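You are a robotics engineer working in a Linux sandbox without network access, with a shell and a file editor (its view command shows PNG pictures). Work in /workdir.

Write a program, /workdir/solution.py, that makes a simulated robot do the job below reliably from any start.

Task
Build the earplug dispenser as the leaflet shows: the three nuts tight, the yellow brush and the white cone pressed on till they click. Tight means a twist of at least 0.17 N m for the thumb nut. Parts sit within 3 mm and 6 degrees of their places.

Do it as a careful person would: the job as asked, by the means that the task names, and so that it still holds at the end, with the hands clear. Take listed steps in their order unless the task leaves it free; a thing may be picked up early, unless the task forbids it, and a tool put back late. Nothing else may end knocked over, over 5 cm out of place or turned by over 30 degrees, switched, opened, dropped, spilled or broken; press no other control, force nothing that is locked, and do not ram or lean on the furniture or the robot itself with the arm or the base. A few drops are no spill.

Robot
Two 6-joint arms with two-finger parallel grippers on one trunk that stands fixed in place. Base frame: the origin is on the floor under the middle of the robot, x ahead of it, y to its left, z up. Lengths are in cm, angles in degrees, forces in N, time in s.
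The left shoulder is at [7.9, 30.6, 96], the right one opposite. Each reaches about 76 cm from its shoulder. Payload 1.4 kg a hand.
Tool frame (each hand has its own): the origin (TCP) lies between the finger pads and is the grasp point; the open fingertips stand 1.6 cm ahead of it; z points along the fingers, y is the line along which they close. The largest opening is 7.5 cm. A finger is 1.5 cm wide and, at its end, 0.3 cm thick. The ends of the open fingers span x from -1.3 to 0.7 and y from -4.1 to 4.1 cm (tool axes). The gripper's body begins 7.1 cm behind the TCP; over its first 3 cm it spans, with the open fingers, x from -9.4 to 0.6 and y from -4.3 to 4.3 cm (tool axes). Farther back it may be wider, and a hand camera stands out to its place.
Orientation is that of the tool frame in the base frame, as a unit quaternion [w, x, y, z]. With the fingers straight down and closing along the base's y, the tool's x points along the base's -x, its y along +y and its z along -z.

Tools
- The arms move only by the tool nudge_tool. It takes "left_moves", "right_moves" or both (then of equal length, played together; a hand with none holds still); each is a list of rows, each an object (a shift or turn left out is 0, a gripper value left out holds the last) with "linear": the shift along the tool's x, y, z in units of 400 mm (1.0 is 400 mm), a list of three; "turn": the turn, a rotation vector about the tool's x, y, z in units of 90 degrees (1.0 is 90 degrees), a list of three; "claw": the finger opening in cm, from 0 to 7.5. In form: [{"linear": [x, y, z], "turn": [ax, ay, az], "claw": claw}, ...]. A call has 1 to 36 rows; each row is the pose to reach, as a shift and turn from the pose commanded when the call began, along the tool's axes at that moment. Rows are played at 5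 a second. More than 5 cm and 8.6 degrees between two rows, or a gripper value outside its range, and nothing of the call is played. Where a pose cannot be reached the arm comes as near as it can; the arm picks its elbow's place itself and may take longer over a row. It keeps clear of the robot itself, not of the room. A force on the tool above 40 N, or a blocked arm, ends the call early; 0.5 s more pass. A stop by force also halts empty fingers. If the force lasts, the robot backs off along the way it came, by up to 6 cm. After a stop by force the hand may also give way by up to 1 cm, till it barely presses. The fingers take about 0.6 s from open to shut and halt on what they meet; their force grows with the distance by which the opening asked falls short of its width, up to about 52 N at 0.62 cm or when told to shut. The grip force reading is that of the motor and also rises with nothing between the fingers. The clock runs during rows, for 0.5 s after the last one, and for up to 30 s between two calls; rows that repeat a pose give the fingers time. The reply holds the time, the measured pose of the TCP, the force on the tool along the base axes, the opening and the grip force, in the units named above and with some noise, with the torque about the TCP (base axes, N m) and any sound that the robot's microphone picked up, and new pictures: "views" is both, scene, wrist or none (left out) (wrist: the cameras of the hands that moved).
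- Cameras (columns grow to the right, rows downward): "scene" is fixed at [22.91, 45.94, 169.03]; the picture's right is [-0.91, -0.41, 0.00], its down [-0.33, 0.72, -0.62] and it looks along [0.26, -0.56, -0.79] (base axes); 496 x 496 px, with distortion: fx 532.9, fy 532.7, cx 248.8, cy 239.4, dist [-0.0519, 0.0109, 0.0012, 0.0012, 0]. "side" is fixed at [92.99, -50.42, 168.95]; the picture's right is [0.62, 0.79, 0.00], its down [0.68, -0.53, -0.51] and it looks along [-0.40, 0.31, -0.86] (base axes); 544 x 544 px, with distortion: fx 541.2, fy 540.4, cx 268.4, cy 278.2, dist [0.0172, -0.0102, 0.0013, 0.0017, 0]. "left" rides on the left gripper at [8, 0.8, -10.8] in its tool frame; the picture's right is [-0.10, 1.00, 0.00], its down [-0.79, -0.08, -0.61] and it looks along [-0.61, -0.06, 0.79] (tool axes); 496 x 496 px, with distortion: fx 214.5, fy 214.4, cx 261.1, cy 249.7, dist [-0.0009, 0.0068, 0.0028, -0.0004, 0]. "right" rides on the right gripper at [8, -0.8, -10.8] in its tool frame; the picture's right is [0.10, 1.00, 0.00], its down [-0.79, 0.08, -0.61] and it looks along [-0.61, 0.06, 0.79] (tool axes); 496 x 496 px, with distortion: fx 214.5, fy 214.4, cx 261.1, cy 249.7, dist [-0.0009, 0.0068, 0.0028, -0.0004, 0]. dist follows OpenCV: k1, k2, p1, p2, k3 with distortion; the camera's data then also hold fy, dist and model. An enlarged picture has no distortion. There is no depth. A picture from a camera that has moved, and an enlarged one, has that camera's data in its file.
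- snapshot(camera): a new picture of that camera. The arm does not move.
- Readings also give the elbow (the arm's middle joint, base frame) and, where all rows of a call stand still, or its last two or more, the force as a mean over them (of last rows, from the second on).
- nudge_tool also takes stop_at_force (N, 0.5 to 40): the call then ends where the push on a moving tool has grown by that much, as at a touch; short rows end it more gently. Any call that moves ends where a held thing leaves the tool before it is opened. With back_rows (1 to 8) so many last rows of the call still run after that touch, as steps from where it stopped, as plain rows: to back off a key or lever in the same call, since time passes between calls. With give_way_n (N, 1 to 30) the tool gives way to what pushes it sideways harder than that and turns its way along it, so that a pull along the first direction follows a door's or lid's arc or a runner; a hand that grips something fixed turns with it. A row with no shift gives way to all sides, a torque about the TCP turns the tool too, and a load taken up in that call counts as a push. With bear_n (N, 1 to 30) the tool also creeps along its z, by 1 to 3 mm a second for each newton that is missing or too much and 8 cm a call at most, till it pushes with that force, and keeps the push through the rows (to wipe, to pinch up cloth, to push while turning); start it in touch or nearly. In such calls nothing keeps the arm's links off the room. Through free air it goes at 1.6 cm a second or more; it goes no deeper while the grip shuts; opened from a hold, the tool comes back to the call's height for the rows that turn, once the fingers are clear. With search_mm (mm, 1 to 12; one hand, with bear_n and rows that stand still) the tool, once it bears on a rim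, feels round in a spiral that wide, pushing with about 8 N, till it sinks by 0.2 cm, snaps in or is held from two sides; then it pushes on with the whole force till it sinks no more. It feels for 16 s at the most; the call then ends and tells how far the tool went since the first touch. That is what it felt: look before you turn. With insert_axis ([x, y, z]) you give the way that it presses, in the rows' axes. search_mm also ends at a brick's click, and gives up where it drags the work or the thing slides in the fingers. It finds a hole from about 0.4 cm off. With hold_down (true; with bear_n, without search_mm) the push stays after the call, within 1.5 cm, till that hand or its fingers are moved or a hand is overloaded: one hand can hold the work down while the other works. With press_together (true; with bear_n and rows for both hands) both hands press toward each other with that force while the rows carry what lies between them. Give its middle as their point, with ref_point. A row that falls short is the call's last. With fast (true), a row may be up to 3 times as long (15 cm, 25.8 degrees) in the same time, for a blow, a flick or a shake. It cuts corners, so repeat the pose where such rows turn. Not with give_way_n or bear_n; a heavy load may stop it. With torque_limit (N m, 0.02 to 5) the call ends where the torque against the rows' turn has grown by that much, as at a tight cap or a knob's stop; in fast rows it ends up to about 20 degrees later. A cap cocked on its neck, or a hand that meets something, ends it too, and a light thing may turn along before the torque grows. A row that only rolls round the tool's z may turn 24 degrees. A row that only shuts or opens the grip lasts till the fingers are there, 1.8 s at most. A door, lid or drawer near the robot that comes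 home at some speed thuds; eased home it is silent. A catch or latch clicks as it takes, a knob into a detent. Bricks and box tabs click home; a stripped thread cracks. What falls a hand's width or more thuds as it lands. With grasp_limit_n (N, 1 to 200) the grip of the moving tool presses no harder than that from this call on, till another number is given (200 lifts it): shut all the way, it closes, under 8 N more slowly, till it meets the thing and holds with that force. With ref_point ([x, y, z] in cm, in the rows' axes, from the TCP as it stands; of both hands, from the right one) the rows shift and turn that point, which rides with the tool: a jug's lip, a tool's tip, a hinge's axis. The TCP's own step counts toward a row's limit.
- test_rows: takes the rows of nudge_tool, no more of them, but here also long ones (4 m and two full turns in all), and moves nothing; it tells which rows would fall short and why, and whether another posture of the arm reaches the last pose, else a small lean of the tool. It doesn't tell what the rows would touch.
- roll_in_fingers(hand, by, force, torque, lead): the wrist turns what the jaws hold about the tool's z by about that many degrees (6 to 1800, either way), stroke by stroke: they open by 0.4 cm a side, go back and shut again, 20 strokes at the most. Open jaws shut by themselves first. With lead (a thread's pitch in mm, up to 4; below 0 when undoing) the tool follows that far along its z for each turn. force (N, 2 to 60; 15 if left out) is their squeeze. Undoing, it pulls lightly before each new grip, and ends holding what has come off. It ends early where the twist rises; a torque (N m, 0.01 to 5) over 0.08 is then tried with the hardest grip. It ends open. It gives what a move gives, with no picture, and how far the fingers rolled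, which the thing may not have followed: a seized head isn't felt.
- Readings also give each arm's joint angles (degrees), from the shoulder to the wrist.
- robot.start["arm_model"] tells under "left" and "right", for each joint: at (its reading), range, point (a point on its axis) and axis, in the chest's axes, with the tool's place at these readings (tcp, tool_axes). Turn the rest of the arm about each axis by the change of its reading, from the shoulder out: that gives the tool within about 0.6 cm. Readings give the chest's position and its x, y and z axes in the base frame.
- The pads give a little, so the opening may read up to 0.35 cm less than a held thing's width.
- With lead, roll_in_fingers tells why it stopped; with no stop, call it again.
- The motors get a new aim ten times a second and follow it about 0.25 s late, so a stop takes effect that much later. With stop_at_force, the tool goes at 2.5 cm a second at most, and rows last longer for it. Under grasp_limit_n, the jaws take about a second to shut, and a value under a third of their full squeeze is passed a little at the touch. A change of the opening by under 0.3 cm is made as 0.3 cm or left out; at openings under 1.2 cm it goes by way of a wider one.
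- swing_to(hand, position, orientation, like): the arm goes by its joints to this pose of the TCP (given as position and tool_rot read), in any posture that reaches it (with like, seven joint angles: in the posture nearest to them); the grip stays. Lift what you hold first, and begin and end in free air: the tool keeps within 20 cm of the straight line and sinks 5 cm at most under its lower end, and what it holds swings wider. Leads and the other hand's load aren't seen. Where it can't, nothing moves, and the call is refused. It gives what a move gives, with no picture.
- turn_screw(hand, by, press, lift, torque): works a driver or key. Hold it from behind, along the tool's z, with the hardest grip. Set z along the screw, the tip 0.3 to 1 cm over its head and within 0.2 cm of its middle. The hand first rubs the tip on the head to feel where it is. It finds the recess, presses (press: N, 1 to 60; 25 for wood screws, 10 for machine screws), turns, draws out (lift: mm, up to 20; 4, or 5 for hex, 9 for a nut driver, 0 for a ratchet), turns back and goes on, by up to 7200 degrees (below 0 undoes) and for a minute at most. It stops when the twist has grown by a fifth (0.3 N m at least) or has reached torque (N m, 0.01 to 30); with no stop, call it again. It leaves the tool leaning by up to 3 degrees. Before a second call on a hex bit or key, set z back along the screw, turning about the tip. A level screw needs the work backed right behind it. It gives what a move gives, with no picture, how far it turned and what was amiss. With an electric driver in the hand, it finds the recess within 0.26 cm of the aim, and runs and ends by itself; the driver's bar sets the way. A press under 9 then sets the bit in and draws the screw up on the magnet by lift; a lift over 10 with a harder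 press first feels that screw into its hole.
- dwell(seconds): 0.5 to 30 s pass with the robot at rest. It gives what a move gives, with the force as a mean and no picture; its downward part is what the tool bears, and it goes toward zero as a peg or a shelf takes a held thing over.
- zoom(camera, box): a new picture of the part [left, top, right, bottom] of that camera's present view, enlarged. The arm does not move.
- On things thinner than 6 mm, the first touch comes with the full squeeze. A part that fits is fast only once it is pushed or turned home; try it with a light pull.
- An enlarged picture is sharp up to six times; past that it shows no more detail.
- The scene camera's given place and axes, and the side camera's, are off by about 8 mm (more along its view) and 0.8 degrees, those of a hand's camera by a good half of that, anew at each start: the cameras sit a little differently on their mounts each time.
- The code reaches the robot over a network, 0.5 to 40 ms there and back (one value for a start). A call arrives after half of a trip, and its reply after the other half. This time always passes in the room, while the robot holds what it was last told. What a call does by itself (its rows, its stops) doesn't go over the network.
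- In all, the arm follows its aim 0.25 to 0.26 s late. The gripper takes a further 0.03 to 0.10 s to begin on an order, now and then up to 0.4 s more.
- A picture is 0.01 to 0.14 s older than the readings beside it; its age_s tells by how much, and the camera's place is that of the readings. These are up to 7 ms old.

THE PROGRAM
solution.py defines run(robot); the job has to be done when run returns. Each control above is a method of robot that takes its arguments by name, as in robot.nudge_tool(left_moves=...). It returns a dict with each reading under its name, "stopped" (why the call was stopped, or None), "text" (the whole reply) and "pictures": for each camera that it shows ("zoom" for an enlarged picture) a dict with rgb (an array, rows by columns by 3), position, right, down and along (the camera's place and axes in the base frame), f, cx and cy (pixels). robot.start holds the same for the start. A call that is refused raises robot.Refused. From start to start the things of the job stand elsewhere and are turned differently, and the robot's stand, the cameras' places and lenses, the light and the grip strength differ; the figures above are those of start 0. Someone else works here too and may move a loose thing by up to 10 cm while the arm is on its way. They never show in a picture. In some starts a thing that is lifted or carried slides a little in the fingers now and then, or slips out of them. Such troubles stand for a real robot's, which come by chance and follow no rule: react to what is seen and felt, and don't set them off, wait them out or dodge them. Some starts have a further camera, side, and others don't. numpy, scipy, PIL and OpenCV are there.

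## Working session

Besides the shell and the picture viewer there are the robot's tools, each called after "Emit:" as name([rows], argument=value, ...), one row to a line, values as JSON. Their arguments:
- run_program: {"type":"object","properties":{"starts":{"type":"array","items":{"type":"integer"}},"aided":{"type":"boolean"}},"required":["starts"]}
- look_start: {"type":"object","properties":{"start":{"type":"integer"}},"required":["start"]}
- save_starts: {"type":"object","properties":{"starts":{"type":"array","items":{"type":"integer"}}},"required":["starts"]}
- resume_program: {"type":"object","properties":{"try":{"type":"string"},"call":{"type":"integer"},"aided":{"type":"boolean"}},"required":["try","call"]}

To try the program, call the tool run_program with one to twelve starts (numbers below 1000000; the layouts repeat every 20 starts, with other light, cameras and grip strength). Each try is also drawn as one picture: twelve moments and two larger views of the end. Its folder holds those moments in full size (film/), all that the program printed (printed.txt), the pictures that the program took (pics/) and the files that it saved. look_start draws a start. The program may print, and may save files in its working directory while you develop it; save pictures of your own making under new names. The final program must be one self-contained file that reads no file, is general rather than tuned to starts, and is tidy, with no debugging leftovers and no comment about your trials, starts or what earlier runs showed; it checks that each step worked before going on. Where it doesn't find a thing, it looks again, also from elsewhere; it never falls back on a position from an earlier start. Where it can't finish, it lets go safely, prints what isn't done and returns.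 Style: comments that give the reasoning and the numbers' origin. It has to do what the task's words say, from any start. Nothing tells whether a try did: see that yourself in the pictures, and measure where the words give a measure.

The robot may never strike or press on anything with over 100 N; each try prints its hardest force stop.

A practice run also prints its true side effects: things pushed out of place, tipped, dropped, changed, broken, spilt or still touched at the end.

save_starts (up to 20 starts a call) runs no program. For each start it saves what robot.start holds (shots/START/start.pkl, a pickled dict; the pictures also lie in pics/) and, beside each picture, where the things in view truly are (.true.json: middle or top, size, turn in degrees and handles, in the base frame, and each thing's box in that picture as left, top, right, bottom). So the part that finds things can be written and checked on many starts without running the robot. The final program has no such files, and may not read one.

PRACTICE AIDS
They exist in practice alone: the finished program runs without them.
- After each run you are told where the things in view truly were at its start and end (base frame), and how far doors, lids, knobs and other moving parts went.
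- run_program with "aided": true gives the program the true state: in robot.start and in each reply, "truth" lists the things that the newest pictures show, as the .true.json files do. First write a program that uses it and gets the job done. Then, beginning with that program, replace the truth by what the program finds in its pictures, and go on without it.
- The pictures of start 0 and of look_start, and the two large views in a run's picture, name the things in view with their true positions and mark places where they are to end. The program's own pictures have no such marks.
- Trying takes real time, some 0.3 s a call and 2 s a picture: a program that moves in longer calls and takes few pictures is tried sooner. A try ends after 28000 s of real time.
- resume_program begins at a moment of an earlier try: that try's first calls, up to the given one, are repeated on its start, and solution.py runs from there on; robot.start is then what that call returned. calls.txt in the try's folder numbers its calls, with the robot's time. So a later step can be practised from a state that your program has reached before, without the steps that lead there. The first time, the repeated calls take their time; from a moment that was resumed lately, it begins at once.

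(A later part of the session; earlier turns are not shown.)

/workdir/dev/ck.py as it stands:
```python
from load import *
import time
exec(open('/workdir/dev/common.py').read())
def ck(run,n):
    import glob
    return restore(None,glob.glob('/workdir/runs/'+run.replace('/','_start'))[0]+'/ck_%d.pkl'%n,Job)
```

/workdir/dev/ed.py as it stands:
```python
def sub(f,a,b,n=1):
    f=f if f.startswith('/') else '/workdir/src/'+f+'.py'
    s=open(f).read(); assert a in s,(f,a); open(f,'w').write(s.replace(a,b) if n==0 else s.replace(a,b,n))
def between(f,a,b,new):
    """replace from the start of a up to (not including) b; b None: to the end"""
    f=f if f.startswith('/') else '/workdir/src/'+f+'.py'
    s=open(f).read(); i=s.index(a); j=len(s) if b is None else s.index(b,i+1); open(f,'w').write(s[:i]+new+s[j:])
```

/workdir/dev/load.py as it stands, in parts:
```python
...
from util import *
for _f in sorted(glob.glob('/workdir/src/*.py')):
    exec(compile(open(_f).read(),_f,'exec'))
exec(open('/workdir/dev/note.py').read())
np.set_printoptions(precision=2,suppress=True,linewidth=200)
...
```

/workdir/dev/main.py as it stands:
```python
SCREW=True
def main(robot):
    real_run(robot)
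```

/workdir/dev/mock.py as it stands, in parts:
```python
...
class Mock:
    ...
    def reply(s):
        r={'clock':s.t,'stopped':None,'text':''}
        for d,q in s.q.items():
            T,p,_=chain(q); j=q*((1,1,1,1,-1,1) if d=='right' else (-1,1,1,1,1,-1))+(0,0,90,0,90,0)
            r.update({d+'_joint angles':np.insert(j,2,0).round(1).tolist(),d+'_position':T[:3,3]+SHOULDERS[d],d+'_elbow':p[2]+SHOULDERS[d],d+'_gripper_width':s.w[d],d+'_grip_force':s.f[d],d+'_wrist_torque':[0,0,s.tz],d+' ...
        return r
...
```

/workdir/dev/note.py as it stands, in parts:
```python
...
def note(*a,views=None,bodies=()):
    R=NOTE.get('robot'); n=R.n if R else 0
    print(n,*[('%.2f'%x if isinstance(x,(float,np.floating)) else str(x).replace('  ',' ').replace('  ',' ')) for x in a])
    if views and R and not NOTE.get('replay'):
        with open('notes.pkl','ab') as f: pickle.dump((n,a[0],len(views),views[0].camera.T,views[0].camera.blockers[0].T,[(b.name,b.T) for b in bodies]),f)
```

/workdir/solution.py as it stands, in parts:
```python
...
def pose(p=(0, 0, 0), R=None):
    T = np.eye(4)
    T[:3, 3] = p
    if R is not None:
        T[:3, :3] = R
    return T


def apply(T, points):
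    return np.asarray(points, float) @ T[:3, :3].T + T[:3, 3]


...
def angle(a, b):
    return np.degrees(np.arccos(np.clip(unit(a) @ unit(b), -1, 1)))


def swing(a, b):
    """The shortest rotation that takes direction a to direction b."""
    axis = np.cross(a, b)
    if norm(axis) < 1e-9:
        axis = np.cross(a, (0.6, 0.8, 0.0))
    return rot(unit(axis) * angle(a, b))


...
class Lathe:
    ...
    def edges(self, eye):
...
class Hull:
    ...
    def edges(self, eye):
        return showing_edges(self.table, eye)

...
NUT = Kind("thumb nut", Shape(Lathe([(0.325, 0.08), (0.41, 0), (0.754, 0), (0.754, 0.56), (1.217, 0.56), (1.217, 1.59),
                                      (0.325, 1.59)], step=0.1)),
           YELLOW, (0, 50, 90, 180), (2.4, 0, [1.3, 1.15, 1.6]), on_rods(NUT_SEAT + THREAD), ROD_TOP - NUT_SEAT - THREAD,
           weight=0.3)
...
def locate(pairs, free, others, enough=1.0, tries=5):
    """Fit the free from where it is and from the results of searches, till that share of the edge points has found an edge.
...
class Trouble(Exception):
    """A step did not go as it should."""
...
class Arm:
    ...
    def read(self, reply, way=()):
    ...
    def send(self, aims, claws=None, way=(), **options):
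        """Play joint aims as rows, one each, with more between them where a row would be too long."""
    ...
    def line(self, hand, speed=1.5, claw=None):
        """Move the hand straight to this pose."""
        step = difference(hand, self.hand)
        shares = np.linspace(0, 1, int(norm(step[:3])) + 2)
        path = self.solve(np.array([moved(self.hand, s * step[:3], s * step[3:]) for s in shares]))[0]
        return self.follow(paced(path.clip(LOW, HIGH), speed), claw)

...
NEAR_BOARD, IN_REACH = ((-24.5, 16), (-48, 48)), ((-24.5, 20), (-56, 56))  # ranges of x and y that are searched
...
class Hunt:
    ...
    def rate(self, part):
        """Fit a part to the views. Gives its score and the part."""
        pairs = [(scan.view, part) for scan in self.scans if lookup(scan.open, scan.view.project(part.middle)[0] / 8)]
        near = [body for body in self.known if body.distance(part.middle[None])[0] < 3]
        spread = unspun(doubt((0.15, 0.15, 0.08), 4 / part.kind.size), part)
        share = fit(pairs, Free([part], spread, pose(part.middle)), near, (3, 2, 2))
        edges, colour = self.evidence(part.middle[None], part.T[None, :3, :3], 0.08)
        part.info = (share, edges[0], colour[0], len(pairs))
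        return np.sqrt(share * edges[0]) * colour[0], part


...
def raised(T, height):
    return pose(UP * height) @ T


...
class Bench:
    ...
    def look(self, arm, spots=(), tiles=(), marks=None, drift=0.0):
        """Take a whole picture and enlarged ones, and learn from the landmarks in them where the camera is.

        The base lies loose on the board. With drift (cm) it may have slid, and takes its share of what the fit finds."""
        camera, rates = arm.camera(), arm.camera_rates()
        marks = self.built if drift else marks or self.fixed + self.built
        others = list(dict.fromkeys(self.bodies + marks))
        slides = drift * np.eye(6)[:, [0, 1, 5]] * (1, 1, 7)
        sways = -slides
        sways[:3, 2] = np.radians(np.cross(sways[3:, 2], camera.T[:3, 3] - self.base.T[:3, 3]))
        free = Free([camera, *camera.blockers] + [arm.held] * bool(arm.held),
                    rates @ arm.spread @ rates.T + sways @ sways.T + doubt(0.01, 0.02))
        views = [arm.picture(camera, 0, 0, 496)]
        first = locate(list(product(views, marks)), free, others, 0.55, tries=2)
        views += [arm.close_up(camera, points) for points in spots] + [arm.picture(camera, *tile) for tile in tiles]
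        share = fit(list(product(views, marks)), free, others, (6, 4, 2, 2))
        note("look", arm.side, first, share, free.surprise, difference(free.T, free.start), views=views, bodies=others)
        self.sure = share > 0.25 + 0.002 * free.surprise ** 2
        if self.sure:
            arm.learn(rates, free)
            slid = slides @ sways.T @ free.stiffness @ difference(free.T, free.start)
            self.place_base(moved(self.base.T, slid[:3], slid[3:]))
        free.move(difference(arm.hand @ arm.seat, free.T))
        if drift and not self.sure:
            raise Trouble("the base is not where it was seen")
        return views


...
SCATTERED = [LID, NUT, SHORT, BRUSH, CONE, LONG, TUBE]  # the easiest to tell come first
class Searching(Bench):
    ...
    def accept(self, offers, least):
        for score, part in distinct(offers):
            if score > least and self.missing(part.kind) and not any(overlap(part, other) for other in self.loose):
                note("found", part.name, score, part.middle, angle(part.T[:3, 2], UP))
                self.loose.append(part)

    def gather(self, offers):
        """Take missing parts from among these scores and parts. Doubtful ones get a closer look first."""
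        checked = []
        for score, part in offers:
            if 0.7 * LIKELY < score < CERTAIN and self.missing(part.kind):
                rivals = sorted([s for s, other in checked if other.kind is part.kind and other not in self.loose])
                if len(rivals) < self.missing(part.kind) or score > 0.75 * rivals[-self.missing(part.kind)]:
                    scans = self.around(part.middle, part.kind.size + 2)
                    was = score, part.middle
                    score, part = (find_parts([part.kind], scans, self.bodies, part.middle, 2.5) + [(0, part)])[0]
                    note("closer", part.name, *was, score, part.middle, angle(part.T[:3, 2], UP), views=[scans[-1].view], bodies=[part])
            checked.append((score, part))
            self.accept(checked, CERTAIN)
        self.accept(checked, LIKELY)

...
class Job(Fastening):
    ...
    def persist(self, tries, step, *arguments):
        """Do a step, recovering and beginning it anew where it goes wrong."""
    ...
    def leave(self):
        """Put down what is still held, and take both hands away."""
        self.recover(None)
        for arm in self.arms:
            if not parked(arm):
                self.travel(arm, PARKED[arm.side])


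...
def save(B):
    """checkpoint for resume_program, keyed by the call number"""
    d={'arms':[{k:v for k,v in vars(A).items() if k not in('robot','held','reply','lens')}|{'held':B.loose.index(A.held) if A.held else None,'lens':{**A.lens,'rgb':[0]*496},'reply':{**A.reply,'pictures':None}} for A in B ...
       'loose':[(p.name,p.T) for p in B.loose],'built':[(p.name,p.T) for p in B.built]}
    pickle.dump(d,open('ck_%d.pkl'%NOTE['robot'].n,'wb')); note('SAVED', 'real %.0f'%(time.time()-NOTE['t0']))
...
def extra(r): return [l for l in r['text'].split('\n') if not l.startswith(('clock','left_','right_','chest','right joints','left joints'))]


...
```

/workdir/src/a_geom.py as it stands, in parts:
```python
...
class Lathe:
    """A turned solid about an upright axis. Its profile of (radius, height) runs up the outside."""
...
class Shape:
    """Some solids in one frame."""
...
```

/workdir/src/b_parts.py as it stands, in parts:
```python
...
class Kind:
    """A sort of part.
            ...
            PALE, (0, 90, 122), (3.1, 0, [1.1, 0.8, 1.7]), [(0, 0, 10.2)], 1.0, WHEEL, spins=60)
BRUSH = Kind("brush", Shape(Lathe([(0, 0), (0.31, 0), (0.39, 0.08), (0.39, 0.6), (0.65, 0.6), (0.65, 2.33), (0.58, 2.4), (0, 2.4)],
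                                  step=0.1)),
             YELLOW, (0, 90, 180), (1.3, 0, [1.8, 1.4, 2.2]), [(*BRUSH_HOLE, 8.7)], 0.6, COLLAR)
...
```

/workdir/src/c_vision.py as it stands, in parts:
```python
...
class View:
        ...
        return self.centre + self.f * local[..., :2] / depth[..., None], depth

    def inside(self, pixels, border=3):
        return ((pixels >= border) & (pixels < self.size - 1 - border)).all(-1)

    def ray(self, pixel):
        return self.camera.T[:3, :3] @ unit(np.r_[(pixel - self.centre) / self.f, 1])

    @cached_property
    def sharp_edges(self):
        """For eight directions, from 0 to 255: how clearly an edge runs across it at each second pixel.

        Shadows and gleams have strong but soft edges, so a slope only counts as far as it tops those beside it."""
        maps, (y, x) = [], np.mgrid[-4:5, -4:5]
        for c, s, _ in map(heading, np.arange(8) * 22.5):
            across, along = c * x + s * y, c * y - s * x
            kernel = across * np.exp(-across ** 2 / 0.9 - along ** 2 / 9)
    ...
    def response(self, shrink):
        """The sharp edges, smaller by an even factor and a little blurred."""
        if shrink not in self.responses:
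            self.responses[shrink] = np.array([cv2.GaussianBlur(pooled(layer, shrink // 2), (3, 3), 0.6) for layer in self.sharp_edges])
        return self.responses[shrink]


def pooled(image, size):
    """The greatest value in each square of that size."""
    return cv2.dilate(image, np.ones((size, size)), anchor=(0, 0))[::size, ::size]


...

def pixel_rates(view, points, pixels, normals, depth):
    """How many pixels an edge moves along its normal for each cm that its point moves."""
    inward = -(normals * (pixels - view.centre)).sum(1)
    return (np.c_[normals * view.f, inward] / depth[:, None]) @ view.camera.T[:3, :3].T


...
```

```bash
cd /workdir && cat src/i_job.py
```

```text
# ---------------------------------------------------------------- taking and placing

NEAR_VIEWS = ((19, 23, 28, 34), (35, 45, 55), (0, -25, 25), [12])


def turned(spread, R):
    """A pose's covariance, given along the axes R, along the world's."""
    both = np.kron(np.eye(2), R)
    return both @ spread @ both.T


def extent(part, margin=0.0):
    points = apply(part.T, part.kind.corners)
    return points + margin * unit(points - part.middle)


class Handling(Searching):
    """Moving one part at a time."""

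    def refit(self, part, views, shift=0.4, turn=6):
        """Find a part anew near where it is thought to lie. Gives the share of its edges that showed."""
        pairs = list(product(views, [part]))
        spread = doubt((shift, shift, shift / 3), min(turn, 2.5 * turn / part.kind.size))
        share = locate(pairs, Free([part], unspun(spread, part), pose(part.middle)), self.bodies)
        # On level ground it can only lie in a few ways, which settles its height and tilt.
        corners, axis = extent(part), part.T[:3, 2]
        floor = ground(corners) + sum(z for x, y, z in PEDESTALS if norm(part.middle[:2] - (x, y)) < 0.6)
        rests = [*part.kind.rests, 180 * part.kind.flips]
        rest = min(rests, key=lambda tilt: abs(tilt - angle(axis, UP)))
        level = np.ptp(floor) == 0 and abs(corners[:, 2].min() - floor[0]) < 0.4
        if level and abs(rest - angle(axis, UP)) < 8 and rest % 90 == 0:
            R = swing(axis, rot(rest * unit(np.cross(UP, axis))) @ UP) @ part.T[:3, :3]
            part.T = pose(part.middle - R @ part.kind.middle, R)
            x, y, z = unit(part.middle - views[0].camera.T[:3, 3])  # along this line it looks the same
            part.T = moved(part.T, (floor[0] - extent(part)[:, 2].min()) * np.r_[np.array([x, y]) / min(z, -0.5), 1])
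            spread = doubt((0.1, 0.1, 0.05), (0.2, 0.2, 2))
            share = max(share, locate(pairs, Free([part], unspun(spread, part), pose(part.middle)), self.bodies, tries=2))
        note("refit", part.name, share, part.T[:3, 3], angle(part.T[:3, 2], UP), views=views, bodies=self.bodies)
        return share

    def look_at_held(self, arm, spots, drift=0.0):
        """Measure how the held part sits in the fingers."""
        part = arm.held
        views = self.look(arm, spots, drift=drift)
        pairs, results, pad = list(product(views, [part])), [(0.25, arm.hand @ arm.grip)], apply(arm.hand, PAD)
        # The jaws centre it and set it square; along them it may have slid or swung, now and then a long way.
        for grip, slid, price in ((arm.taken, 0.12, 0), (arm.grip, 0.5, 0.05)):
            part.T = arm.hand @ grip
            spread = turned(doubt((slid, 0.05, slid), (1.5, 25 * slid, 1.5)), arm.hand[:3, :3])
            share = locate(pairs, Free([part], unspun(spread, part), pose(pad)), self.bodies, tries=2)
            results.append((share - price, part.T))
        part.T = max(results, key=lambda result: result[0])[1]
        # Only its size in the picture tells how far off a part is. Blur makes a small one look up to 2 mm too far.
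        # Knurls and an edge-on view leave it in doubt: such a part is taken to have slid up or down rather than away.
        sight, slide = unit(pad - views[0].camera.T[:3, 3]), apply(part.T @ inv(arm.taken), PAD) - pad
        leaning = sight * (1, 1, 0.3)
        farther = leaning @ slide / (leaning @ sight)
        if part.kind in (NUT, RING, CARD):
            part.T = moved(part.T, -sight * 0.75 * farther)
        elif part.kind.size < 2.5:
            part.T = moved(part.T, -sight * np.clip(0.7 * farther, -0.1, 0.2))
        arm.grip = inv(arm.hand) @ part.T
        note("held", part.name, results[1][0], results[2][0], farther, apply(arm.grip, part.kind.middle) - apply(arm.taken, part.kind.middle), difference(arm.grip, arm.taken)[3:], views=views, bodies=self.bodies)
        return views

    def suits(self, arm, goal):
        """Whether the held part, as it has swung in the fingers, can still be brought to a goal."""
        hands = (goal @ inv(arm.grip))[None]
        return (norm(difference(arm.grip, arm.taken)[3:]) < 10
                or strain(arm, hands)[0] < 10 and self.relief(arm.held).body_depth(arm, hands, 1)[0] < 0)

    def gap(self, arm, hand, part):
        """How much wider than a part the jaws have room to open there."""
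        relief = self.relief(part)
        gaps = [gap for gap, margin, _ in ROOMS if relief.fits(arm, hand[None], part.kind.width, gap, margin)[0]]
        return max(gaps, default=ROOMS[-1][0])

    def inspect(self, arm, part, opening=None):
        """Look at a part from above and near by, and find it anew. Gives the share of its edges that showed."""
        self.travel(arm, self.lookout(arm, extent(part), NEAR_VIEWS, part)[1], opening)
        return self.refit(part, self.look(arm, [extent(part, 1.2)])[1:], 0.5, 8)

    def take(self, leg):
        """Pick up the leg's part. Gives the leg as it is after a close look."""
        arm, part, kind = leg.arm, leg.part, leg.part.kind
        hand, wide = np.eye(4), min(kind.width + 3, 7.4)
        for near in range(3):
            if near:
                hand = leg.start @ leg.grasp
                above = max(extent(part)[:, 2].max() - apply(hand, PAD)[2], 0) + 1.3
                self.travel(arm, raised(hand, above + 2.5), wide)
                if self.relief(part).depth(arm.hand[None], SIGHT_LINE, 0)[0] > 0:
                    break  # something hides it from here, so the first look has to do
                share = self.refit(part, self.look(arm, [extent(part, 0.9)])[1:], 0.25, 3)
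            else:
                share = self.inspect(arm, part, wide)
            if share < 0.35:
                raise Gone(f"the {kind.name} is not where it was seen")
            leg = Leg(arm, part, picks(arm, part, self.relief(part)), leg.ahead)
            if np.isinf(leg.cost):
                raise Trouble(f"the {kind.name} can't be reached")
            change = difference(leg.start @ leg.grasp, hand)
            if norm(change[:3]) < 1.5 and norm(change[3:]) < 12:
                break
        hand = leg.start @ leg.grasp
        opening = kind.width + self.gap(arm, hand, part)
        slack = np.diag(1 / np.array([0.13, 0.13, 0.13, 2.5, 2.5, 3]))
        arm.line(raised(hand, above), claw=opening)
        arm.settle(raised(hand, above), PAD, slack / (1 + opening - kind.width))
        arm.line(hand, 0.6)
        if arm.settle(hand, PAD, slack, 8) > 4:
            raise Trouble(f"the fingers don't get round the {kind.name}")
        if kind.width > 1:  # a light touch first lets hand and part find each other's middle
            arm.claw(kind.width - 0.15, 2)
        arm.claw(0, 4, grasp_limit_n=kind.squeeze)
        note("took", kind.name, arm.side, arm.opening, arm.reply[arm.side + "_grip_force"], difference(arm.hand, hand))
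        if not arm.clasps(kind):
            arm.claw(max(opening, min(arm.opening + 0.5, 7.5)))
            raise Gone(f"the fingers missed the {kind.name}")
        # The jaws have drawn the part to their middle and set it square.
        axis = leg.start[:3, 2] * np.sign(leg.start[:3, 2] @ part.T[:3, 2])
        R = swing(part.T[:3, 2], axis) @ part.T[:3, :3]
        part.T = pose(apply(leg.start, kind.middle) - R @ kind.middle, R)
        leg.start, leg.goal = part.T, leg.goal @ inv(leg.start) @ part.T
        miss = difference(inv(arm.hand) @ hand, np.eye(4)) * (1, 0, 1, 0, 1, 0)
        arm.held, arm.clicked = part, False
        arm.grip = arm.taken = pose(miss[:3], rot(miss[3:])) @ inv(hand) @ part.T
        arm.line(raised(arm.hand, 2.5), 0.8)
        return leg

    def align(self, arm, goal, point, height):
        """Bring the held part to where the shoulder alone, lowering it by this height, takes it to a goal."""
        hand = goal @ inv(arm.grip)
        sink = arm.rates(arm.solve(hand)[0], point)[:3, 1]
        hand = moved(hand, sink * height / sink[2])
        weights = np.diag(1 / np.array([0.05, 0.05, 0.25, 1.5, 1.5, 0.5 if arm.held.kind.spins >= 180 else 3]))
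        weights[:2, 2] = -sink[:2] / sink[2] * weights[0, 0]
        if norm(difference(hand, arm.hand)[:3]) > 0.5:
            arm.line(hand, 0.6)
        return arm.settle(hand, apply(arm.grip @ inv(goal), point), weights)

    def engage(self, arm, mouth, tip, depth):
        """Lower the held part till its tip (a point of its own frame) is that deep in the mouth of its guide.

        Where it meets the rim, the wrist bears down lightly and sways sideways while the sinking shoulder
        slides it forward, so it combs the rim for the hole."""
        shoulder, sway = np.eye(6)[[1, 4]]
        for push in range(7):
            miss = apply(arm.held.T, tip) - mouth
            note("sink", miss, arm.reply[arm.side + "_ft_force"])
            if miss[2] < -depth or norm(miss[:2]) > 0.5:
                break
            rates = arm.rates(arm.angles, mouth)[:3]
            if miss[2] > 0.08 and push < 3:
                arm.follow([arm.angles - shoulder * (miss[2] + 0.35) / rates[2, 1]])
                continue
            centre = arm.rest(arm.q) + arm.effort(arm.q, -1.5 * UP) * (0, 0.5, 0, 1, 1, 1)
            centre += shoulder * friction(arm.q) - sway * (rates[:2, 4] @ miss[:2]) / (rates[:, 4] @ rates[:, 4])
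            swings = np.repeat([1, -1, 0.85, -0.7, 0.5], 2) * (1.5 + 0.2 * push)
            arm.send([centre + sway * a - shoulder * 0.025 * k / rates[2, 1] for k, a in enumerate([*swings, 0])])
        return (apply(arm.held.T, tip) - mouth)[2] < -depth

    def insert(self, leg, place):
        """Start the held part on its guide. Gives its pose at the leg's end."""
        arm, part, kind = leg.arm, leg.part, leg.part.kind
        end = inv(self.base.T) @ leg.goal
        start = raised(end, place[2] + kind.entry - apply(end, kind.corners)[:, 2].min())
        tip = apply(inv(start), place + UP * kind.entry)
        guide = next((body for body in self.built[1:] if body.kind is kind.guide), None)
        spots = [np.r_[apply(raised(start, 1), kind.corners), [place + UP * (kind.entry - 1)]]]
        if kind.spins == 360:
            spots = [rod + np.r_[np.eye(3), -np.eye(3)] * 2 for rod in np.array(on_rods(ROD_TOP + 0.5))]

        def frame():
            """The base's frame after a new look, shifted by the play of the part that guides."""
            views = self.look_at_held(arm, [apply(self.base.T, points) for points in spots], 0.04)
            if not self.suits(arm, self.base.T @ end):
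                raise Trouble(f"the {kind.name} has swung in the fingers")
            if not guide:
                return self.base.T
            middle = apply(self.base.T, guide.kind.places[0] + guide.kind.middle)
            guide.T = moved(guide.T, middle - guide.middle)
            fit(list(product(views, [guide])), Free([guide], doubt((0.05, 0.05, 0.02), 0.2)), self.bodies)
            return moved(self.base.T, guide.middle - middle)

        self.travel(arm, raised(self.base.T @ start, 1.5) @ inv(arm.grip))
        T = frame() @ start
        self.align(arm, T, apply(T, tip), 0.5)
        forth = unit((T[:3, 3] - apply(arm.hand, (0, 0, -20))) * (1, 1, 0))
        # The aim is least sure along the line of sight. The card gets more tries, as it can't be set down elsewhere.
        for short in (0, -0.1, 0.1) * 5 if kind is CARD else (0, 0.15, -0.12, 0.3, -0.25, 0.45):
            T = moved(frame() @ start, -short * forth)
            mouth = apply(T, tip)
            self.align(arm, T, mouth, 0.5)
            depth = min(0.7 * kind.entry, 0.45)
            if self.engage(arm, mouth, tip, depth):
                T = frame()
                miss = apply(part.T, tip) - apply(T @ start, tip)
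                note("engaged", miss)
                if norm(miss[:2]) < 0.7 and miss[2] < 0.1 - depth:
                    return moved(T @ end, miss * (0.7, 0.7, 0))
            arm.line(raised(arm.hand, mouth[2] + 0.6 - apply(part.T, tip)[2]), 0.6)
        raise Trouble(f"the {kind.name} would not go in")

    def lower(self, arm, goal):
        """Slide the held part down to a goal."""
        for push in range(3):
            height = (arm.held.middle - apply(goal, arm.held.kind.middle))[2]
            note("down", height, difference(arm.held.T, goal), arm.reply[arm.side + "_ft_force"])
            if height < 0.15:
                return
            arm.line(raised(goal, -0.1 - 0.15 * push) @ inv(arm.grip), 0.8)

    def set_down(self, arm, goal):
        """Put the held part down and let go of it."""
        part, hand, floor = arm.held, goal @ inv(arm.taken), apply(goal, arm.held.kind.corners)[:, 2].min()
        self.travel(arm, raised(hand, 1.5 + max(floor - apply(hand @ arm.grip, part.kind.corners)[:, 2].min(), 0)))
        self.look_at_held(arm, [extent(part, 0.7)])
        if not self.suits(arm, goal):
            goal = raised(part.T, floor - extent(part)[:, 2].min())
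        hand = goal @ inv(arm.grip)
        arm.line(raised(hand, 0.5), 0.6)
        arm.settle(raised(hand, 0.5), PAD, np.diag(1 / np.array([0.4, 0.4, 0.2, 1, 1, 5])), 3)
        self.lower(arm, raised(goal, -0.1))
        self.let_go(arm)
        part.T = goal

    def let_go(self, arm):
        part = arm.held
        arm.held = None
        arm.send([arm.rest(arm.q)] * 4, [None] + [part.kind.width + self.gap(arm, arm.hand, part)] * 3)
        arm.line(raised(arm.hand, max(extent(part)[:, 2].max() - apply(arm.hand, PAD)[2], 0) + 3), 0.8)
```

```bash
cd /workdir && cat src/j_build.py; cat dev/note.py dev/rec.py
```

```text
# ---------------------------------------------------------------- fastening

TIGHT = 0.33  # N m: about twice what the task asks, since the reading is good to some hundredths only
SEATED = np.diag(1 / np.array([0.3, 0.3, 0.25, 3, 3, 8]))  # how well the open fingers must stand round a nut


class Fastening(Handling):
    """Screwing nuts down and pressing clips home."""

    def nut_height(self, arm, nut, sweep):
        """Look at a nut on its rod. Gives its height above its seat."""
        seat = inv(self.base.T) @ nut.T
        self.travel(arm, raised(self.base.T @ sweep[len(sweep) // 2], seat[2, 3] - NUT_SEAT + 2), 4.4)
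        views = self.look(arm, [extent(nut, 1)], drift=0.2)
        seen = Part(NUT, nut.T)
        share = locate([(views[1], seen)], Free([seen], doubt((0.04, 0.04, 0.2), 0.5)),
                       [body for body in self.bodies if body is not nut], tries=2)
        note("nut", share, seen.T[2, 3], difference(self.base.T, np.eye(4)), views=views, bodies=[seen])
        if share < 0.3:
            raise Trouble("a nut is not on its rod")
        nut.T[2, 3] = seen.T[2, 3]
        return max(nut.T[2, 3] - NUT_SEAT, 0)

    def turns(self, arm, nut, degrees):
        """Joint angles that centre the jaws on a nut and carry them round it, clockwise, by each of these angles."""
        hand, axis = arm.hand, pose(nut.middle)
        hand = moved(hand, hand[:3, 1] * (hand[:3, 1] @ (nut.middle - hand[:3, 3])))
        return arm.solve(np.array([axis @ pose(R=rot(-UP * a)) @ inv(axis) @ hand for a in degrees]))[0]

    def tighten(self, arm, nut, span, idle):
        """One stroke in small steps with the hardest grip. Tells whether the nut is tight.

        A seated nut takes about 0.015 N m more for each degree. idle is what the torque reads as a free nut turns."""
        arm.claw(0, 1, grasp_limit_n=200)
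        done, twists = 0, [0, 0.1]
        path = self.turns(arm, nut, range(span + 1))
        while done < span and abs(arm.opening - NUT.width) < 0.4:
            step = min(15 if twists[-1] < 0.06 else 8 if twists[-1] < 0.17 else 4, span - done)
            way, aims = arm.lead(path[done + step:done:-4][::-1])
            twists.append(arm.send(aims, None, way)[arm.side + "_wrist_torque"][2] - idle)
            done += step
            if twists[-1] > TIGHT and twists[-2] > TIGHT - 0.1:
                break
        note("tighten", done, np.array(twists[2:]), arm.opening)
        arm.send([arm.rest(arm.q)])
        return twists[-1] > TIGHT - 0.03 and twists[-2] > TIGHT - 0.1

    def screw_down(self, nut):
        """Run a nut down its thread with light strokes, which slip where it seats, and tighten it."""
        seat = moved(nut.T, UP * (NUT_SEAT - nut.T[2, 3]))
        relief = self.relief(nut)
        arm, (worth, sweep) = max(((arm, widest_sweep(arm, seat, relief)) for arm in self.arms), key=lambda way: way[1][0])
        sweep, span = inv(self.base.T) @ sweep, 5 * (len(sweep) - 1)
        readings, snug, unseen = [0.08], False, np.inf
        for _ in range(int(2 * 360 * THREAD / PITCH / span)):
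            back = sweep[::-1]
            if unseen > 6:
                height, unseen, back = self.nut_height(arm, nut, sweep), 0, sweep[len(sweep) // 2::-1]
            # On the way back the fingertips stay beside the nut's head, but over the collar's wall.
            first = raised(self.base.T @ sweep[0], height)
            path = arm.solve(np.r_[raised(self.base.T @ back, max(height, 0.6)), [first]])[0]
            way, aims = arm.lead(paced(np.r_[[arm.angles], path], 4.1))
            arm.send([arm.aim] + aims + [aims[-1]] * 2 + [arm.rest(way[-1])],
                     [max(arm.opening, 3.1)] * 3 + [4] * (len(aims) - 3) + [3.3] * 4, way[:-4], grasp_limit_n=200)
            unseen += 1
            if arm.settle(first, PAD, SEATED, 3) > 2.2:
                unseen = np.inf
            elif snug or height < 0.01:
                if self.tighten(arm, nut, span, np.median(readings)):
                    arm.claw(3.1, 1)
                    if self.nut_height(arm, nut, sweep) > 0.35:
                        raise Trouble("a nut jams above its seat")
                    nut.T[2, 3] = NUT_SEAT
                    return
                snug = False
            else:
                count = span // 8 + 1
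                way, aims = arm.lead(self.turns(arm, nut, span * np.r_[np.arange(0.5, count), count] / count))
                reply = arm.send([arm.aim] + aims, NUT.width - 0.2, way)
                readings.append(reply[arm.side + "_wrist_torque"][2])
                note("stroke", height, arm.opening, reply[arm.side + "_grip_force"], readings[-1])
                snug = height < 0.35 and readings[-1] > np.median(readings) + 0.055
                if reply[arm.side + "_grip_force"] > 4:
                    height = max(height - PITCH * span / 360, 0)
                    nut.T[2, 3] = NUT_SEAT + height
                else:
                    unseen = np.inf
            if unseen > 6:
                arm.claw(3.1, 1)
        raise Trouble("a nut does not get tight")

    def press_home(self, arm):
        """Press the held part straight down, each time harder, till it clicks. Push fits take 24 N at most.

        The pushes are short: the soft wrist trails them so far that a lasting one counts as a blocked arm."""
        for force in (14, 20, 26, 26, 31, 36):
            if not arm.clicked:
                light, hard = [arm.rest(arm.q) + arm.effort(arm.q, -f * UP) for f in (3, force)]
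                reply = arm.send(np.linspace(light, hard, 4)[[0, 1, 2, 3, 3, 2, 1, 0]])
                note("press", force, arm.held.T[:3, 3], reply[arm.side + "_ft_force"], extra(reply))
        if not arm.clicked:
            raise Trouble(f"the {arm.held.name} does not click")

    def confirm(self, arm, part, place):
        """Check by a look that a part which was let go sits at its place, and count it as built."""
        kind = part.kind
        spin = rotvec(self.base.T[:3, :3].T @ part.T[:3, :3])[2]
        R = self.base.T[:3, :3] @ rot(UP * (kind.spins * round(spin / kind.spins) if kind.keyed else spin))
        home = inv(self.base.T) @ pose(apply(self.base.T, place), R)
        for again in (False, True):
            part.T = self.base.T @ home
            if again:
                self.travel(arm, self.lookout(arm, extent(part), ((19, 24), (55, 45, 65), (-25, 25, 0), [12]), part)[1], 7)
            views = self.look(arm, [extent(part, 0.7)], drift=0.1)
            free = Free([part], unspun(doubt((0.1, 0.1, 0.2 + kind.fall / 2), 2.5 / kind.size), part), pose(part.middle))
            share = locate(list(product(views, [part])), free, self.bodies, tries=3)
            miss = difference(free.T, free.start)
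            sight = unit(part.middle - views[0].camera.T[:3, 3])
            if sight[2] < -0.6 and miss[2] < 0:  # it can't be under its place; from above it may only look so
                miss[:3] -= sight * miss[2] / sight[2]
            note("confirm", kind.name, share, miss, views=views, bodies=self.bodies)
            if (share > 0.3 and norm(miss[:2]) < 0.35 and miss[2] < (0.4 if kind is NUT else 0.2)
                    and np.abs(miss[3:]).max() < max(5, 12 / kind.size)):
                part.T = self.base.T @ home
                self.loose.remove(part)
                self.built.append(part)
                return
        raise (Trouble if share > 0.4 else Gone)(f"the {kind.name} does not sit at its place")


# ---------------------------------------------------------------- the whole job

class Job(Fastening):
    """The leaflet's steps in their order. A step that goes wrong is begun anew."""

    leg = None

    def carry(self, leg, place):
        """Do one leg. Tells whether its part is now at its place."""
        self.leg = leg = self.take(leg)
        arm, part = leg.arm, leg.part
        if not leg.last:
            self.set_down(arm, leg.goal)
            return False
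        goal = self.insert(leg, place)
        if part.kind in (BRUSH, CONE):
            self.press_home(arm)
        else:
            self.lower(arm, goal)
        self.let_go(arm)
        self.confirm(arm, part, place)
        return True

    def withdraw(self):
        """Open fingers that clasp something, and raise the hands that are at work."""
        for arm in self.arms:
            arm.held = None
            if arm.reply[arm.side + "_grip_force"] > 4:
                arm.claw(arm.opening + 0.8)
            if not parked(arm):
                arm.line(raised(arm.hand, 4))

    def recover(self, trouble):
        """Free the hand, setting down what it holds, and find anew what is gone."""
        leg = self.leg
        if leg and leg.arm.held and not isinstance(trouble, Gone):
            self.set_down(leg.arm, easy_place(leg.arm, leg.start, self.relief(leg.part)))
        else:
            self.withdraw()
        if not self.sure:
            self.seek_base()
        if isinstance(trouble, Gone) and leg.part in self.loose:
            self.seek(leg.part)

    def persist(self, tries, step, *arguments):
        """Do a step, recovering and beginning it anew where it goes wrong."""
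        trouble = None
        for _ in range(tries):
            try:
                if trouble:
                    self.recover(trouble)
                return step(*arguments)
            except Trouble as new:
                note("TROUBLE", new)
                trouble = new
        raise trouble

    def bring(self, kind, place, spoilt, surveys):
        """Bring a part of this kind to a place in the dispenser. Gives that part, or None if it is nowhere to be found."""
        for _ in range(5):
            while surveys and not any(part.kind is kind for part in self.loose):
                self.survey([kind], IN_REACH, surveys.pop(0))
            parts = [part for part in self.loose if part.kind is kind]
            if not parts:
                return None
            self.leg = plan(self, parts, place, spoilt)
            note("LEG", kind.name, self.leg.arm.side, self.leg.cost, self.leg.last, self.leg.arm.reply["clock"])
            if np.isinf(self.leg.cost):
                raise Gone(f"the {kind.name} can't be reached")
            try:
                if self.carry(self.leg, place):
                    return self.leg.part
            except Trouble:
                spoilt.append(self.leg.grasp)
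                raise
        raise Trouble(f"no grasp suits the {kind.name}")

    def build(self, steps):
        """Do the steps, taking each off the list when it is done."""
        for arm in self.arms[::-1]:
            self.persist(3, self.seat_camera, arm)
        self.persist(3, self.survey, SCATTERED, NEAR_BOARD)
        self.go_on(steps)

    def go_on(self, steps):
        while steps:
            kind, place = steps[0]
            save(self)
            part = self.persist(8, self.bring, kind, np.array(place), [], [-14, 14, 0])
            if not part:
                raise Trouble(f"the {kind.name} is nowhere to be found")
            if kind is NUT and SCREW:
                save(self)
                self.persist(3, self.screw_down, part)
            steps.pop(0)

    def leave(self):
        """Put down what is still held, and take both hands away."""
        self.recover(None)
        for arm in self.arms:
            if not parked(arm):
                self.travel(arm, PARKED[arm.side])


def run(robot):
    steps = [(kind, place) for kind in KINDS for place in kind.places]
    try:
        job = Job(robot)
        try:
            job.build(steps)
        finally:
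            job.persist(3, job.leave)
    except Trouble as trouble:
        print(f"Stopped: {trouble}.")
    print("Not done: " + ", ".join(kind.name for kind, _ in steps) + "." if steps else "The dispenser is built.")
NOTE={'n':0,'shots':[]}
def note(*a,views=None,bodies=()):
    R=NOTE.get('robot'); n=R.n if R else 0
    print(n,*[('%.2f'%x if isinstance(x,(float,np.floating)) else str(x).replace('  ',' ').replace('  ',' ')) for x in a])
    if views and R and not NOTE.get('replay'):
        with open('notes.pkl','ab') as f: pickle.dump((n,a[0],len(views),views[0].camera.T,views[0].camera.blockers[0].T,[(b.name,b.T) for b in bodies]),f)
import pickle, sys, time, traceback
np.set_printoptions(precision=2, suppress=True, linewidth=200)
class Recorder:
    def __init__(s, robot):
        s.robot, s.f, s.n = robot, open('rec.pkl', 'wb'), 0
        s.start, s.Refused = robot.start, robot.Refused
        s.real = {}
        s.put('start', {}, robot.start)
    def put(s, name, kw, r):
        r = dict(r)
        r['pictures'] = {k: {**p, 'rgb': cv2.imencode('.png', p['rgb'])[1]} for k, p in (r.get('pictures') or {}).items()}
        pickle.dump((name, kw, r), s.f); s.f.flush()
    def __getattr__(s, name):
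        def call(**kw):
            t = time.time(); r = getattr(s.robot, name)(**kw); s.n += 1
            e = s.real.setdefault(name, [0, 0]); e[0] += 1; e[1] += time.time() - t
            s.put(name, kw, {**r, 'real': time.time() - t}); return r
        return call
real_run = run
def run(robot):
    out = sys.stdout; sys.stdout = open('log.txt', 'w', buffering=1); t = time.time(); R = Recorder(robot); msg = ''; NOTE['robot'] = R
    try: msg = main(R) or ''
    except Exception: msg = traceback.format_exc()[-600:]; traceback.print_exc(file=sys.stdout)
    sys.stdout = out
    print(msg, 'real %.0f' % (time.time() - t), {k: (v[0], round(v[1])) for k, v in R.real.items()})
```

```bash
cd /workdir && cat dev/ed.py && ls runs | tail -5 && ls dev
```

```text
def sub(f,a,b,n=1):
    f=f if f.startswith('/') else '/workdir/src/'+f+'.py'
    s=open(f).read(); assert a in s,(f,a); open(f,'w').write(s.replace(a,b) if n==0 else s.replace(a,b,n))
def between(f,a,b,new):
    """replace from the start of a up to (not including) b; b None: to the end"""
    f=f if f.startswith('/') else '/workdir/src/'+f+'.py'
    s=open(f).read(); i=s.index(a); j=len(s) if b is None else s.index(b,i+1); open(f,'w').write(s[:i]+new+s[j:])
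030_start179
031_start175
031_start179
032_start179
033_start179
aims.py
appar.py
body1.py
body2.py
build.py
bundle.py
cal1.py
cal2.py
cal_0.pkl
cal_20.pkl
cal_41.pkl
cal_62.pkl
ck.py
close1.py
close2.py
common.py
dim3.py
dims.py
ed.py
eng.py
exp.py
far.py
fing1.py
fing2.pkl
fing2.py
fit1.pkl
fit1.py
fit2.py
hand1.py
kin0.py
lag1.py
lag2.py
lay.pkl
load.py
m_body.py
m_close.py
m_exp2.py
m_far.py
m_hand.py
m_nut1.py
m_nut2.py
m_nut3.py
m_press.py
m_rake.py
m_small.py
m_small2.py
m_survey.py
m_try1.py
m_try2.py
main.py
mklay.py
mock.py
note.py
nuts.py
odd.py
reach.py
rec.py
s_.py
show.py
slope.py
small1.py
small2.py
small3.py
small4.py
src_old1
src_old2
src_old3
src_old4
sv.py
sv2.pkl
sv2.py
sv3.py
t_board.py
t_h2.py
t_hunt.py
t_loc.py
t_plan.py
tim.py
util.py
why.py
wr1.py
```

```bash
cd /workdir && cat dev/slope.py | head -30; grep -h "took" runs/030_*/log.txt runs/029_*/log.txt | awk '{k=$3; if ($4!="left" && $4!="right") {k=$3" "$4; v=$6} else v=$5; a[k]=a[k]" "v} END {for (k in a) print k":"a[k]}'
```

```text
from show import *
for d in sorted(sum([glob.glob('/workdir/runs/%s_*'%p) for p in sys.argv[1:]],[])):
    if not os.path.exists(d+'/notes.pkl'): continue
    N=list(notes(d)); L=open(d+'/log.txt').read().split('\n')
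    for j,l in enumerate(L):
        if ' took ' in l:
            n=int(l.split()[0]); name=l.split(' took ')[1].split(' right')[0].split(' left')[0]
            if name in('card','collar plate','axle plate','wheel','cup'): continue
            r=[x for x in N if x[0]<n and x[1]=='refit'][-1]; H=r[4]
            T=min([t for m,t in r[5] if m==name],key=lambda t:norm(t[:3,3]-H[:3,3]))
            s=90-angle(H[:3,1],T[:3,2])
            if abs(s)>5:
                h=next((x for x in L[j:j+8] if ' held ' in x or 'TROUBLE' in x),'')
                print(d[-12:],'slope %.0f'%s,l[:50],'|',h[:110])
glide ring: 2.43 2.44 2.45 2.46 2.43 2.43 2.43 2.45 2.43 2.44 2.44 2.44 2.43 0.51 0.00 0.00 0.00 0.00 0.00 0.00 0.00 2.44 2.43 2.42
collar plate: 0.30 0.29 0.30 0.24 0.30 0.31 0.26 0.30 0.31 0.30 0.29 0.31 0.29 0.27
wheel: 2.09 2.08 2.07 2.11 2.05 2.09 2.06 2.09 2.07 2.09 2.10 2.08 2.10 2.07 2.11
lid: 2.05 2.06 2.05 2.05 2.05 2.06 2.05 2.07 2.05 2.03
axle plate: 1.06 1.07 1.08 1.08 1.06 1.10 1.08 1.08 1.06 1.08 1.06 1.08 1.06 1.09 1.05 1.08 1.09
card: 0.21 0.21 0.21 0.22 0.20 0.20 0.20 0.19 0.20 0.20 0.20
tube: 0.42 0.40 0.46 0.38 0.41 0.49 0.35 0.39 0.42 0.39
thumb nut: 2.26 2.26 2.26 2.26 2.23 2.29 2.25 2.26 2.26 2.26 2.27 2.24 2.24 2.24 2.24 2.24 2.29 2.27 2.23 2.24 2.27 2.25 2.23 2.23 2.25 2.25 2.25 2.26 2.24 2.27 2.27 2.24 2.24 2.24 2.27 2.25 2.24 2.24 2.26 2.22 2.22
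long sleeve: 1.48 1.46 1.46 1.46 1.47 1.47 1.47 1.47 1.48 1.46 1.46 1.48 1.46 1.46 1.46 1.44 1.48 1.48 1.44 1.48 1.48 1.48 1.48 1.48 1.48 1.47 1.47 1.47 1.47 1.48 1.46 1.46 1.48 1.46 1.46 1.48 1.44 1.47 1.47 1.47 1.47 1.47 1.50 1.48 1.46 1.48 1.48 1.48 1.48 1.48 1.46 1.48 1.48 1.46 1.44 1.48 1.48
cone: 2.89 2.90 2.89 2.89 2.86 2.88 2.88 2.88 2.88 2.89 2.89
cup: 4.64 4.64 4.64 4.59 4.64 4.64 4.67 4.67 4.63 4.56 4.64 4.65 4.62 4.68 4.62 4.68
brush: 1.16 1.15 1.12 1.16 1.15 1.17 1.17 1.16 1.13 1.15 1.15 1.15 1.14 1.13
short sleeve: 1.46 1.46 1.48 1.47 1.45 1.47 1.46 1.48 1.46 1.46 1.46 1.46 1.44 1.44 1.44 1.48 1.46 1.46 1.47 1.46 1.46 1.45 1.47 1.45 1.48 1.46 1.46 1.46 1.46 1.44 1.47 1.47 1.44 1.47 1.44 1.47 1.46 1.46 1.46 1.48 1.48 1.44 1.46 1.46 1.47 1.48 1.44 1.48
```

```bash
cd /workdir/dev && timeout 300 python slope.py 030 029 028 2>&1 | cut -c1-200
```

```text
028_start143 slope 14 410 took short sleeve right 1.46 53.20 [ 0.12 0.03 | 414 held short sleeve 0.82 0.75 0.04 [-0.23 0.02 -0.11] [-0.27 -2.87 0.35]
028_start143 slope -21 1046 took cone right 2.98 53.40 [ 0.13 -0.03 0.13  | 1050 held cone 0.59 0.50 0.39 [-0.22 -0.07 0.24] [-8.04 -1.1 8.85]
029_start150 slope -7 645 took brush left 1.15 60.30 [-0. -0.03 0.04 1.5 | 650 held brush 0.55 0.51 -0.01 [ 0.25 -0. 0.12] [ 0.09 0.08 -0.19]
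029_start154 slope -7 336 took short sleeve right 1.46 57.60 [ 0.04 -0.0 | 340 held short sleeve 0.77 0.73 0.17 [-0.13 0.01 -0.08] [-0.23 0.32 0.31]
029_start155 slope -14 347 took short sleeve right 1.44 58.90 [ 0.24 0.02 | 351 held short sleeve 0.74 0.66 0.59 [-0.21 0.01 -0.12] [-1.16 1.08 1.52]
```

```bash
cd /workdir && cp -r src dev/src_old5 && cat > dev/s_.py <<'E'
from ed import *
sub('e_find','''        part.info = (share, edges[0], colour[0], len(pairs))\n''','')
sub('h_look','first = locate(list(product(views, marks))','locate(list(product(views, marks))')
sub('h_look','note("look", arm.side, first, share,','note("look", arm.side, 0.0, share,')
sub('h_look','''                    was = score, part.middle\n''','''                    note("doubtful", part.name, score, part.middle)\n''')
sub('h_look','part.name, *was, score','part.name, score')
sub('j_build','arm, (worth, sweep) = max','arm, (_, sweep) = max')
sub('j_build','''                reply = arm.send(np.linspace(light, hard, 4)[[0, 1, 2, 3, 3, 2, 1, 0]])
                note("press", force, arm.held.T[:3, 3], reply[arm.side + "_ft_force"], extra(reply))''',
'''                arm.send(np.linspace(light, hard, 4)[[0, 1, 2, 3, 3, 2, 1, 0]])
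                note("press", force, arm.held.T[:3, 3], arm.reply[arm.side + "_ft_force"], extra(arm.reply))''')
sub('j_build','''                note("TROUBLE", new)
''','''                note("TROUBLE", new)
                print(f"Setback: {new}.")
''')
between('j_build','    def build(self, steps):','    def leave(self):','''    def prepare(self):
        """Get to know the hands' cameras, and find the parts that lie about."""
        for arm in self.arms[::-1]:
            self.persist(3, self.seat_camera, arm)
        self.persist(3, self.survey, SCATTERED, NEAR_BOARD)

    def build(self, steps):
        """Do the steps, taking each off the list when it is done."""
        while steps:
            kind, place = steps[0]
            save(self)
            part = self.persist(8, self.bring, kind, np.array(place), [], [-14, 14, 0])
            if not part:
                raise Trouble(f"the {kind.name} is nowhere to be found")
            if kind is NUT:
                save(self)
                self.persist(3, self.screw_down, part)
            steps.pop(0)

''')
sub('j_build','''            job.build(steps)
        finally:''','''            job.prepare()
            job.build(steps)
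        finally:''')
sub('j_build','    except Trouble as trouble:\n        print(f"Stopped','    except (Trouble, robot.Refused) as trouble:\n        print(f"Stopped')
sub('i_job','''        R = swing(part.T[:3, 2], axis) @ part.T[:3, :3]
        part.T = pose(apply(leg.start''','''        slope, R = angle(part.T[:3, 2], axis), swing(part.T[:3, 2], axis) @ part.T[:3, :3]
        part.T = pose(apply(leg.start''')
sub('i_job','''        arm.line(raised(arm.hand, 2.5), 0.8)
        return leg''','''        arm.line(raised(arm.hand, 2.5), 0.8)
        if slope > 10 and arm.opening > kind.width - 0.1:  # on a part that is square the pads give by more
            raise Trouble(f"the {kind.name} sits askew in the fingers")
        return leg''')
E
cd dev && python s_.py && cat > build.py <<'E'
"""build.py [main.py] : src/*.py (+ dev recorder + main) -> solution.py; without arguments the notes are stripped"""
import glob,sys,re
s=''.join(open(f).read() for f in sorted(glob.glob('/workdir/src/*.py')))
if len(sys.argv)>1:
    s+='\n\n'+open('/workdir/dev/note.py').read()+open('/workdir/dev/rec.py').read()
    for m in sys.argv[1:]: s+='\n\n'+open(m).read()
else:
    s=re.sub(r'(?m)^ *(note\(.*|save\(self\))\n','',s)
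open('/workdir/solution.py','w').write(s); compile(s,'solution.py','exec'); print(len(s.splitlines()),'lines')
E
printf 'def main(robot):\n    real_run(robot)\n' > main.py; cd .. && python dev/build.py && python -m pyflakes solution.py; grep -n "note\|extra(\|save" solution.py
```

```text
2241 lines
python3.13: No module named pyflakes
```

```bash
cd /workdir && cat > dev/unused.py <<'E'
import ast,re,collections
s=open('/workdir/solution.py').read(); t=ast.parse(s)
words=collections.Counter()
for n in ast.walk(t):
    if isinstance(n,ast.Name) and isinstance(n.ctx,ast.Load): words[n.id]+=1
    if isinstance(n,ast.Attribute) and isinstance(n.ctx,ast.Load): words[n.attr]+=1
for n in ast.walk(t):
    if isinstance(n,(ast.FunctionDef,ast.ClassDef)) and not words[n.name] and not n.name.startswith('__'): print('def',n.name)
    if isinstance(n,ast.Attribute) and isinstance(n.ctx,ast.Store) and not words[n.attr]: print('attr',n.attr)
    if isinstance(n,ast.Name) and isinstance(n.ctx,ast.Store) and not words[n.id] and n.id!='_': print('name',n.id,n.lineno)
    if isinstance(n,ast.FunctionDef):
        st={x.id for x in ast.walk(n) if isinstance(x,ast.Name) and isinstance(x.ctx,ast.Store)}|{a.arg for a in n.args.args}
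        ld={x.id for x in ast.walk(n) if isinstance(x,ast.Name) and isinstance(x.ctx,ast.Load)}
        for v in st-ld-{'_','self'}: print('local',n.name,v)
print([ (i+1,len(l)) for i,l in enumerate(s.splitlines()) if len(l)>130])
E
python dev/unused.py; python dev/build.py dev/common.py dev/main.py; cd dev; timeout 500 python mock.py 2>&1 | tail -3
```

```text
local pixel_rates points
def ray
[(375, 131), (473, 136)]
2318 lines
0 tighten 24 [0.16 0.26 0.3 0.35] 2.35
h right 26 9.29 done 2261.0911162850357 0.42909339542042835 213.9999999999987 186 2.352200984954834
[np.True_, np.True_]
```

```bash
cd /workdir/dev && cat > s_.py <<'E'
from ed import *
between('c_vision','    def ray(self, pixel):','    @cached_property','')
sub('c_vision','pixel_rates(view, points, pixels,','pixel_rates(view, pixels,',0)
sub('c_vision','''            self.responses[shrink] = np.array([cv2.GaussianBlur(pooled(layer, shrink // 2), (3, 3), 0.6) for layer in self.sharp_edges])''',
'''            self.responses[shrink] = np.array([cv2.GaussianBlur(pooled(layer, shrink // 2), (3, 3), 0.6)
                                               for layer in self.sharp_edges])''')
sub('b_parts','''BRUSH = Kind("brush", Shape(Lathe([(0, 0), (0.31, 0), (0.39, 0.08), (0.39, 0.6), (0.65, 0.6), (0.65, 2.33), (0.58, 2.4), (0, 2.4)],
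                                  step=0.1)),''','''BRUSH = Kind("brush", Shape(Lathe([(0, 0), (0.31, 0), (0.39, 0.08), (0.39, 0.6), (0.65, 0.6), (0.65, 2.33), (0.58, 2.4),
                                   (0, 2.4)], step=0.1)),''')
E
python s_.py; cd ..; grep -n "pixel_rates\|\.ray(" src/*.py; python dev/build.py && python dev/unused.py; python dev/build.py dev/common.py dev/main.py; rm -rf runs/*/pics
```

```text
src/c_vision.py:135:def pixel_rates(view, pixels, normals, depth):
src/c_vision.py:197:        flow = [free.rates(view, body, points, pixel_rates(view, pixels, 0 * pixels + way, depth))
src/c_vision.py:230:                rows.append(np.c_[free.rates(view, body, points, pixel_rates(view, pixels, normals, depth)),
2239 lines
[]
2316 lines
```

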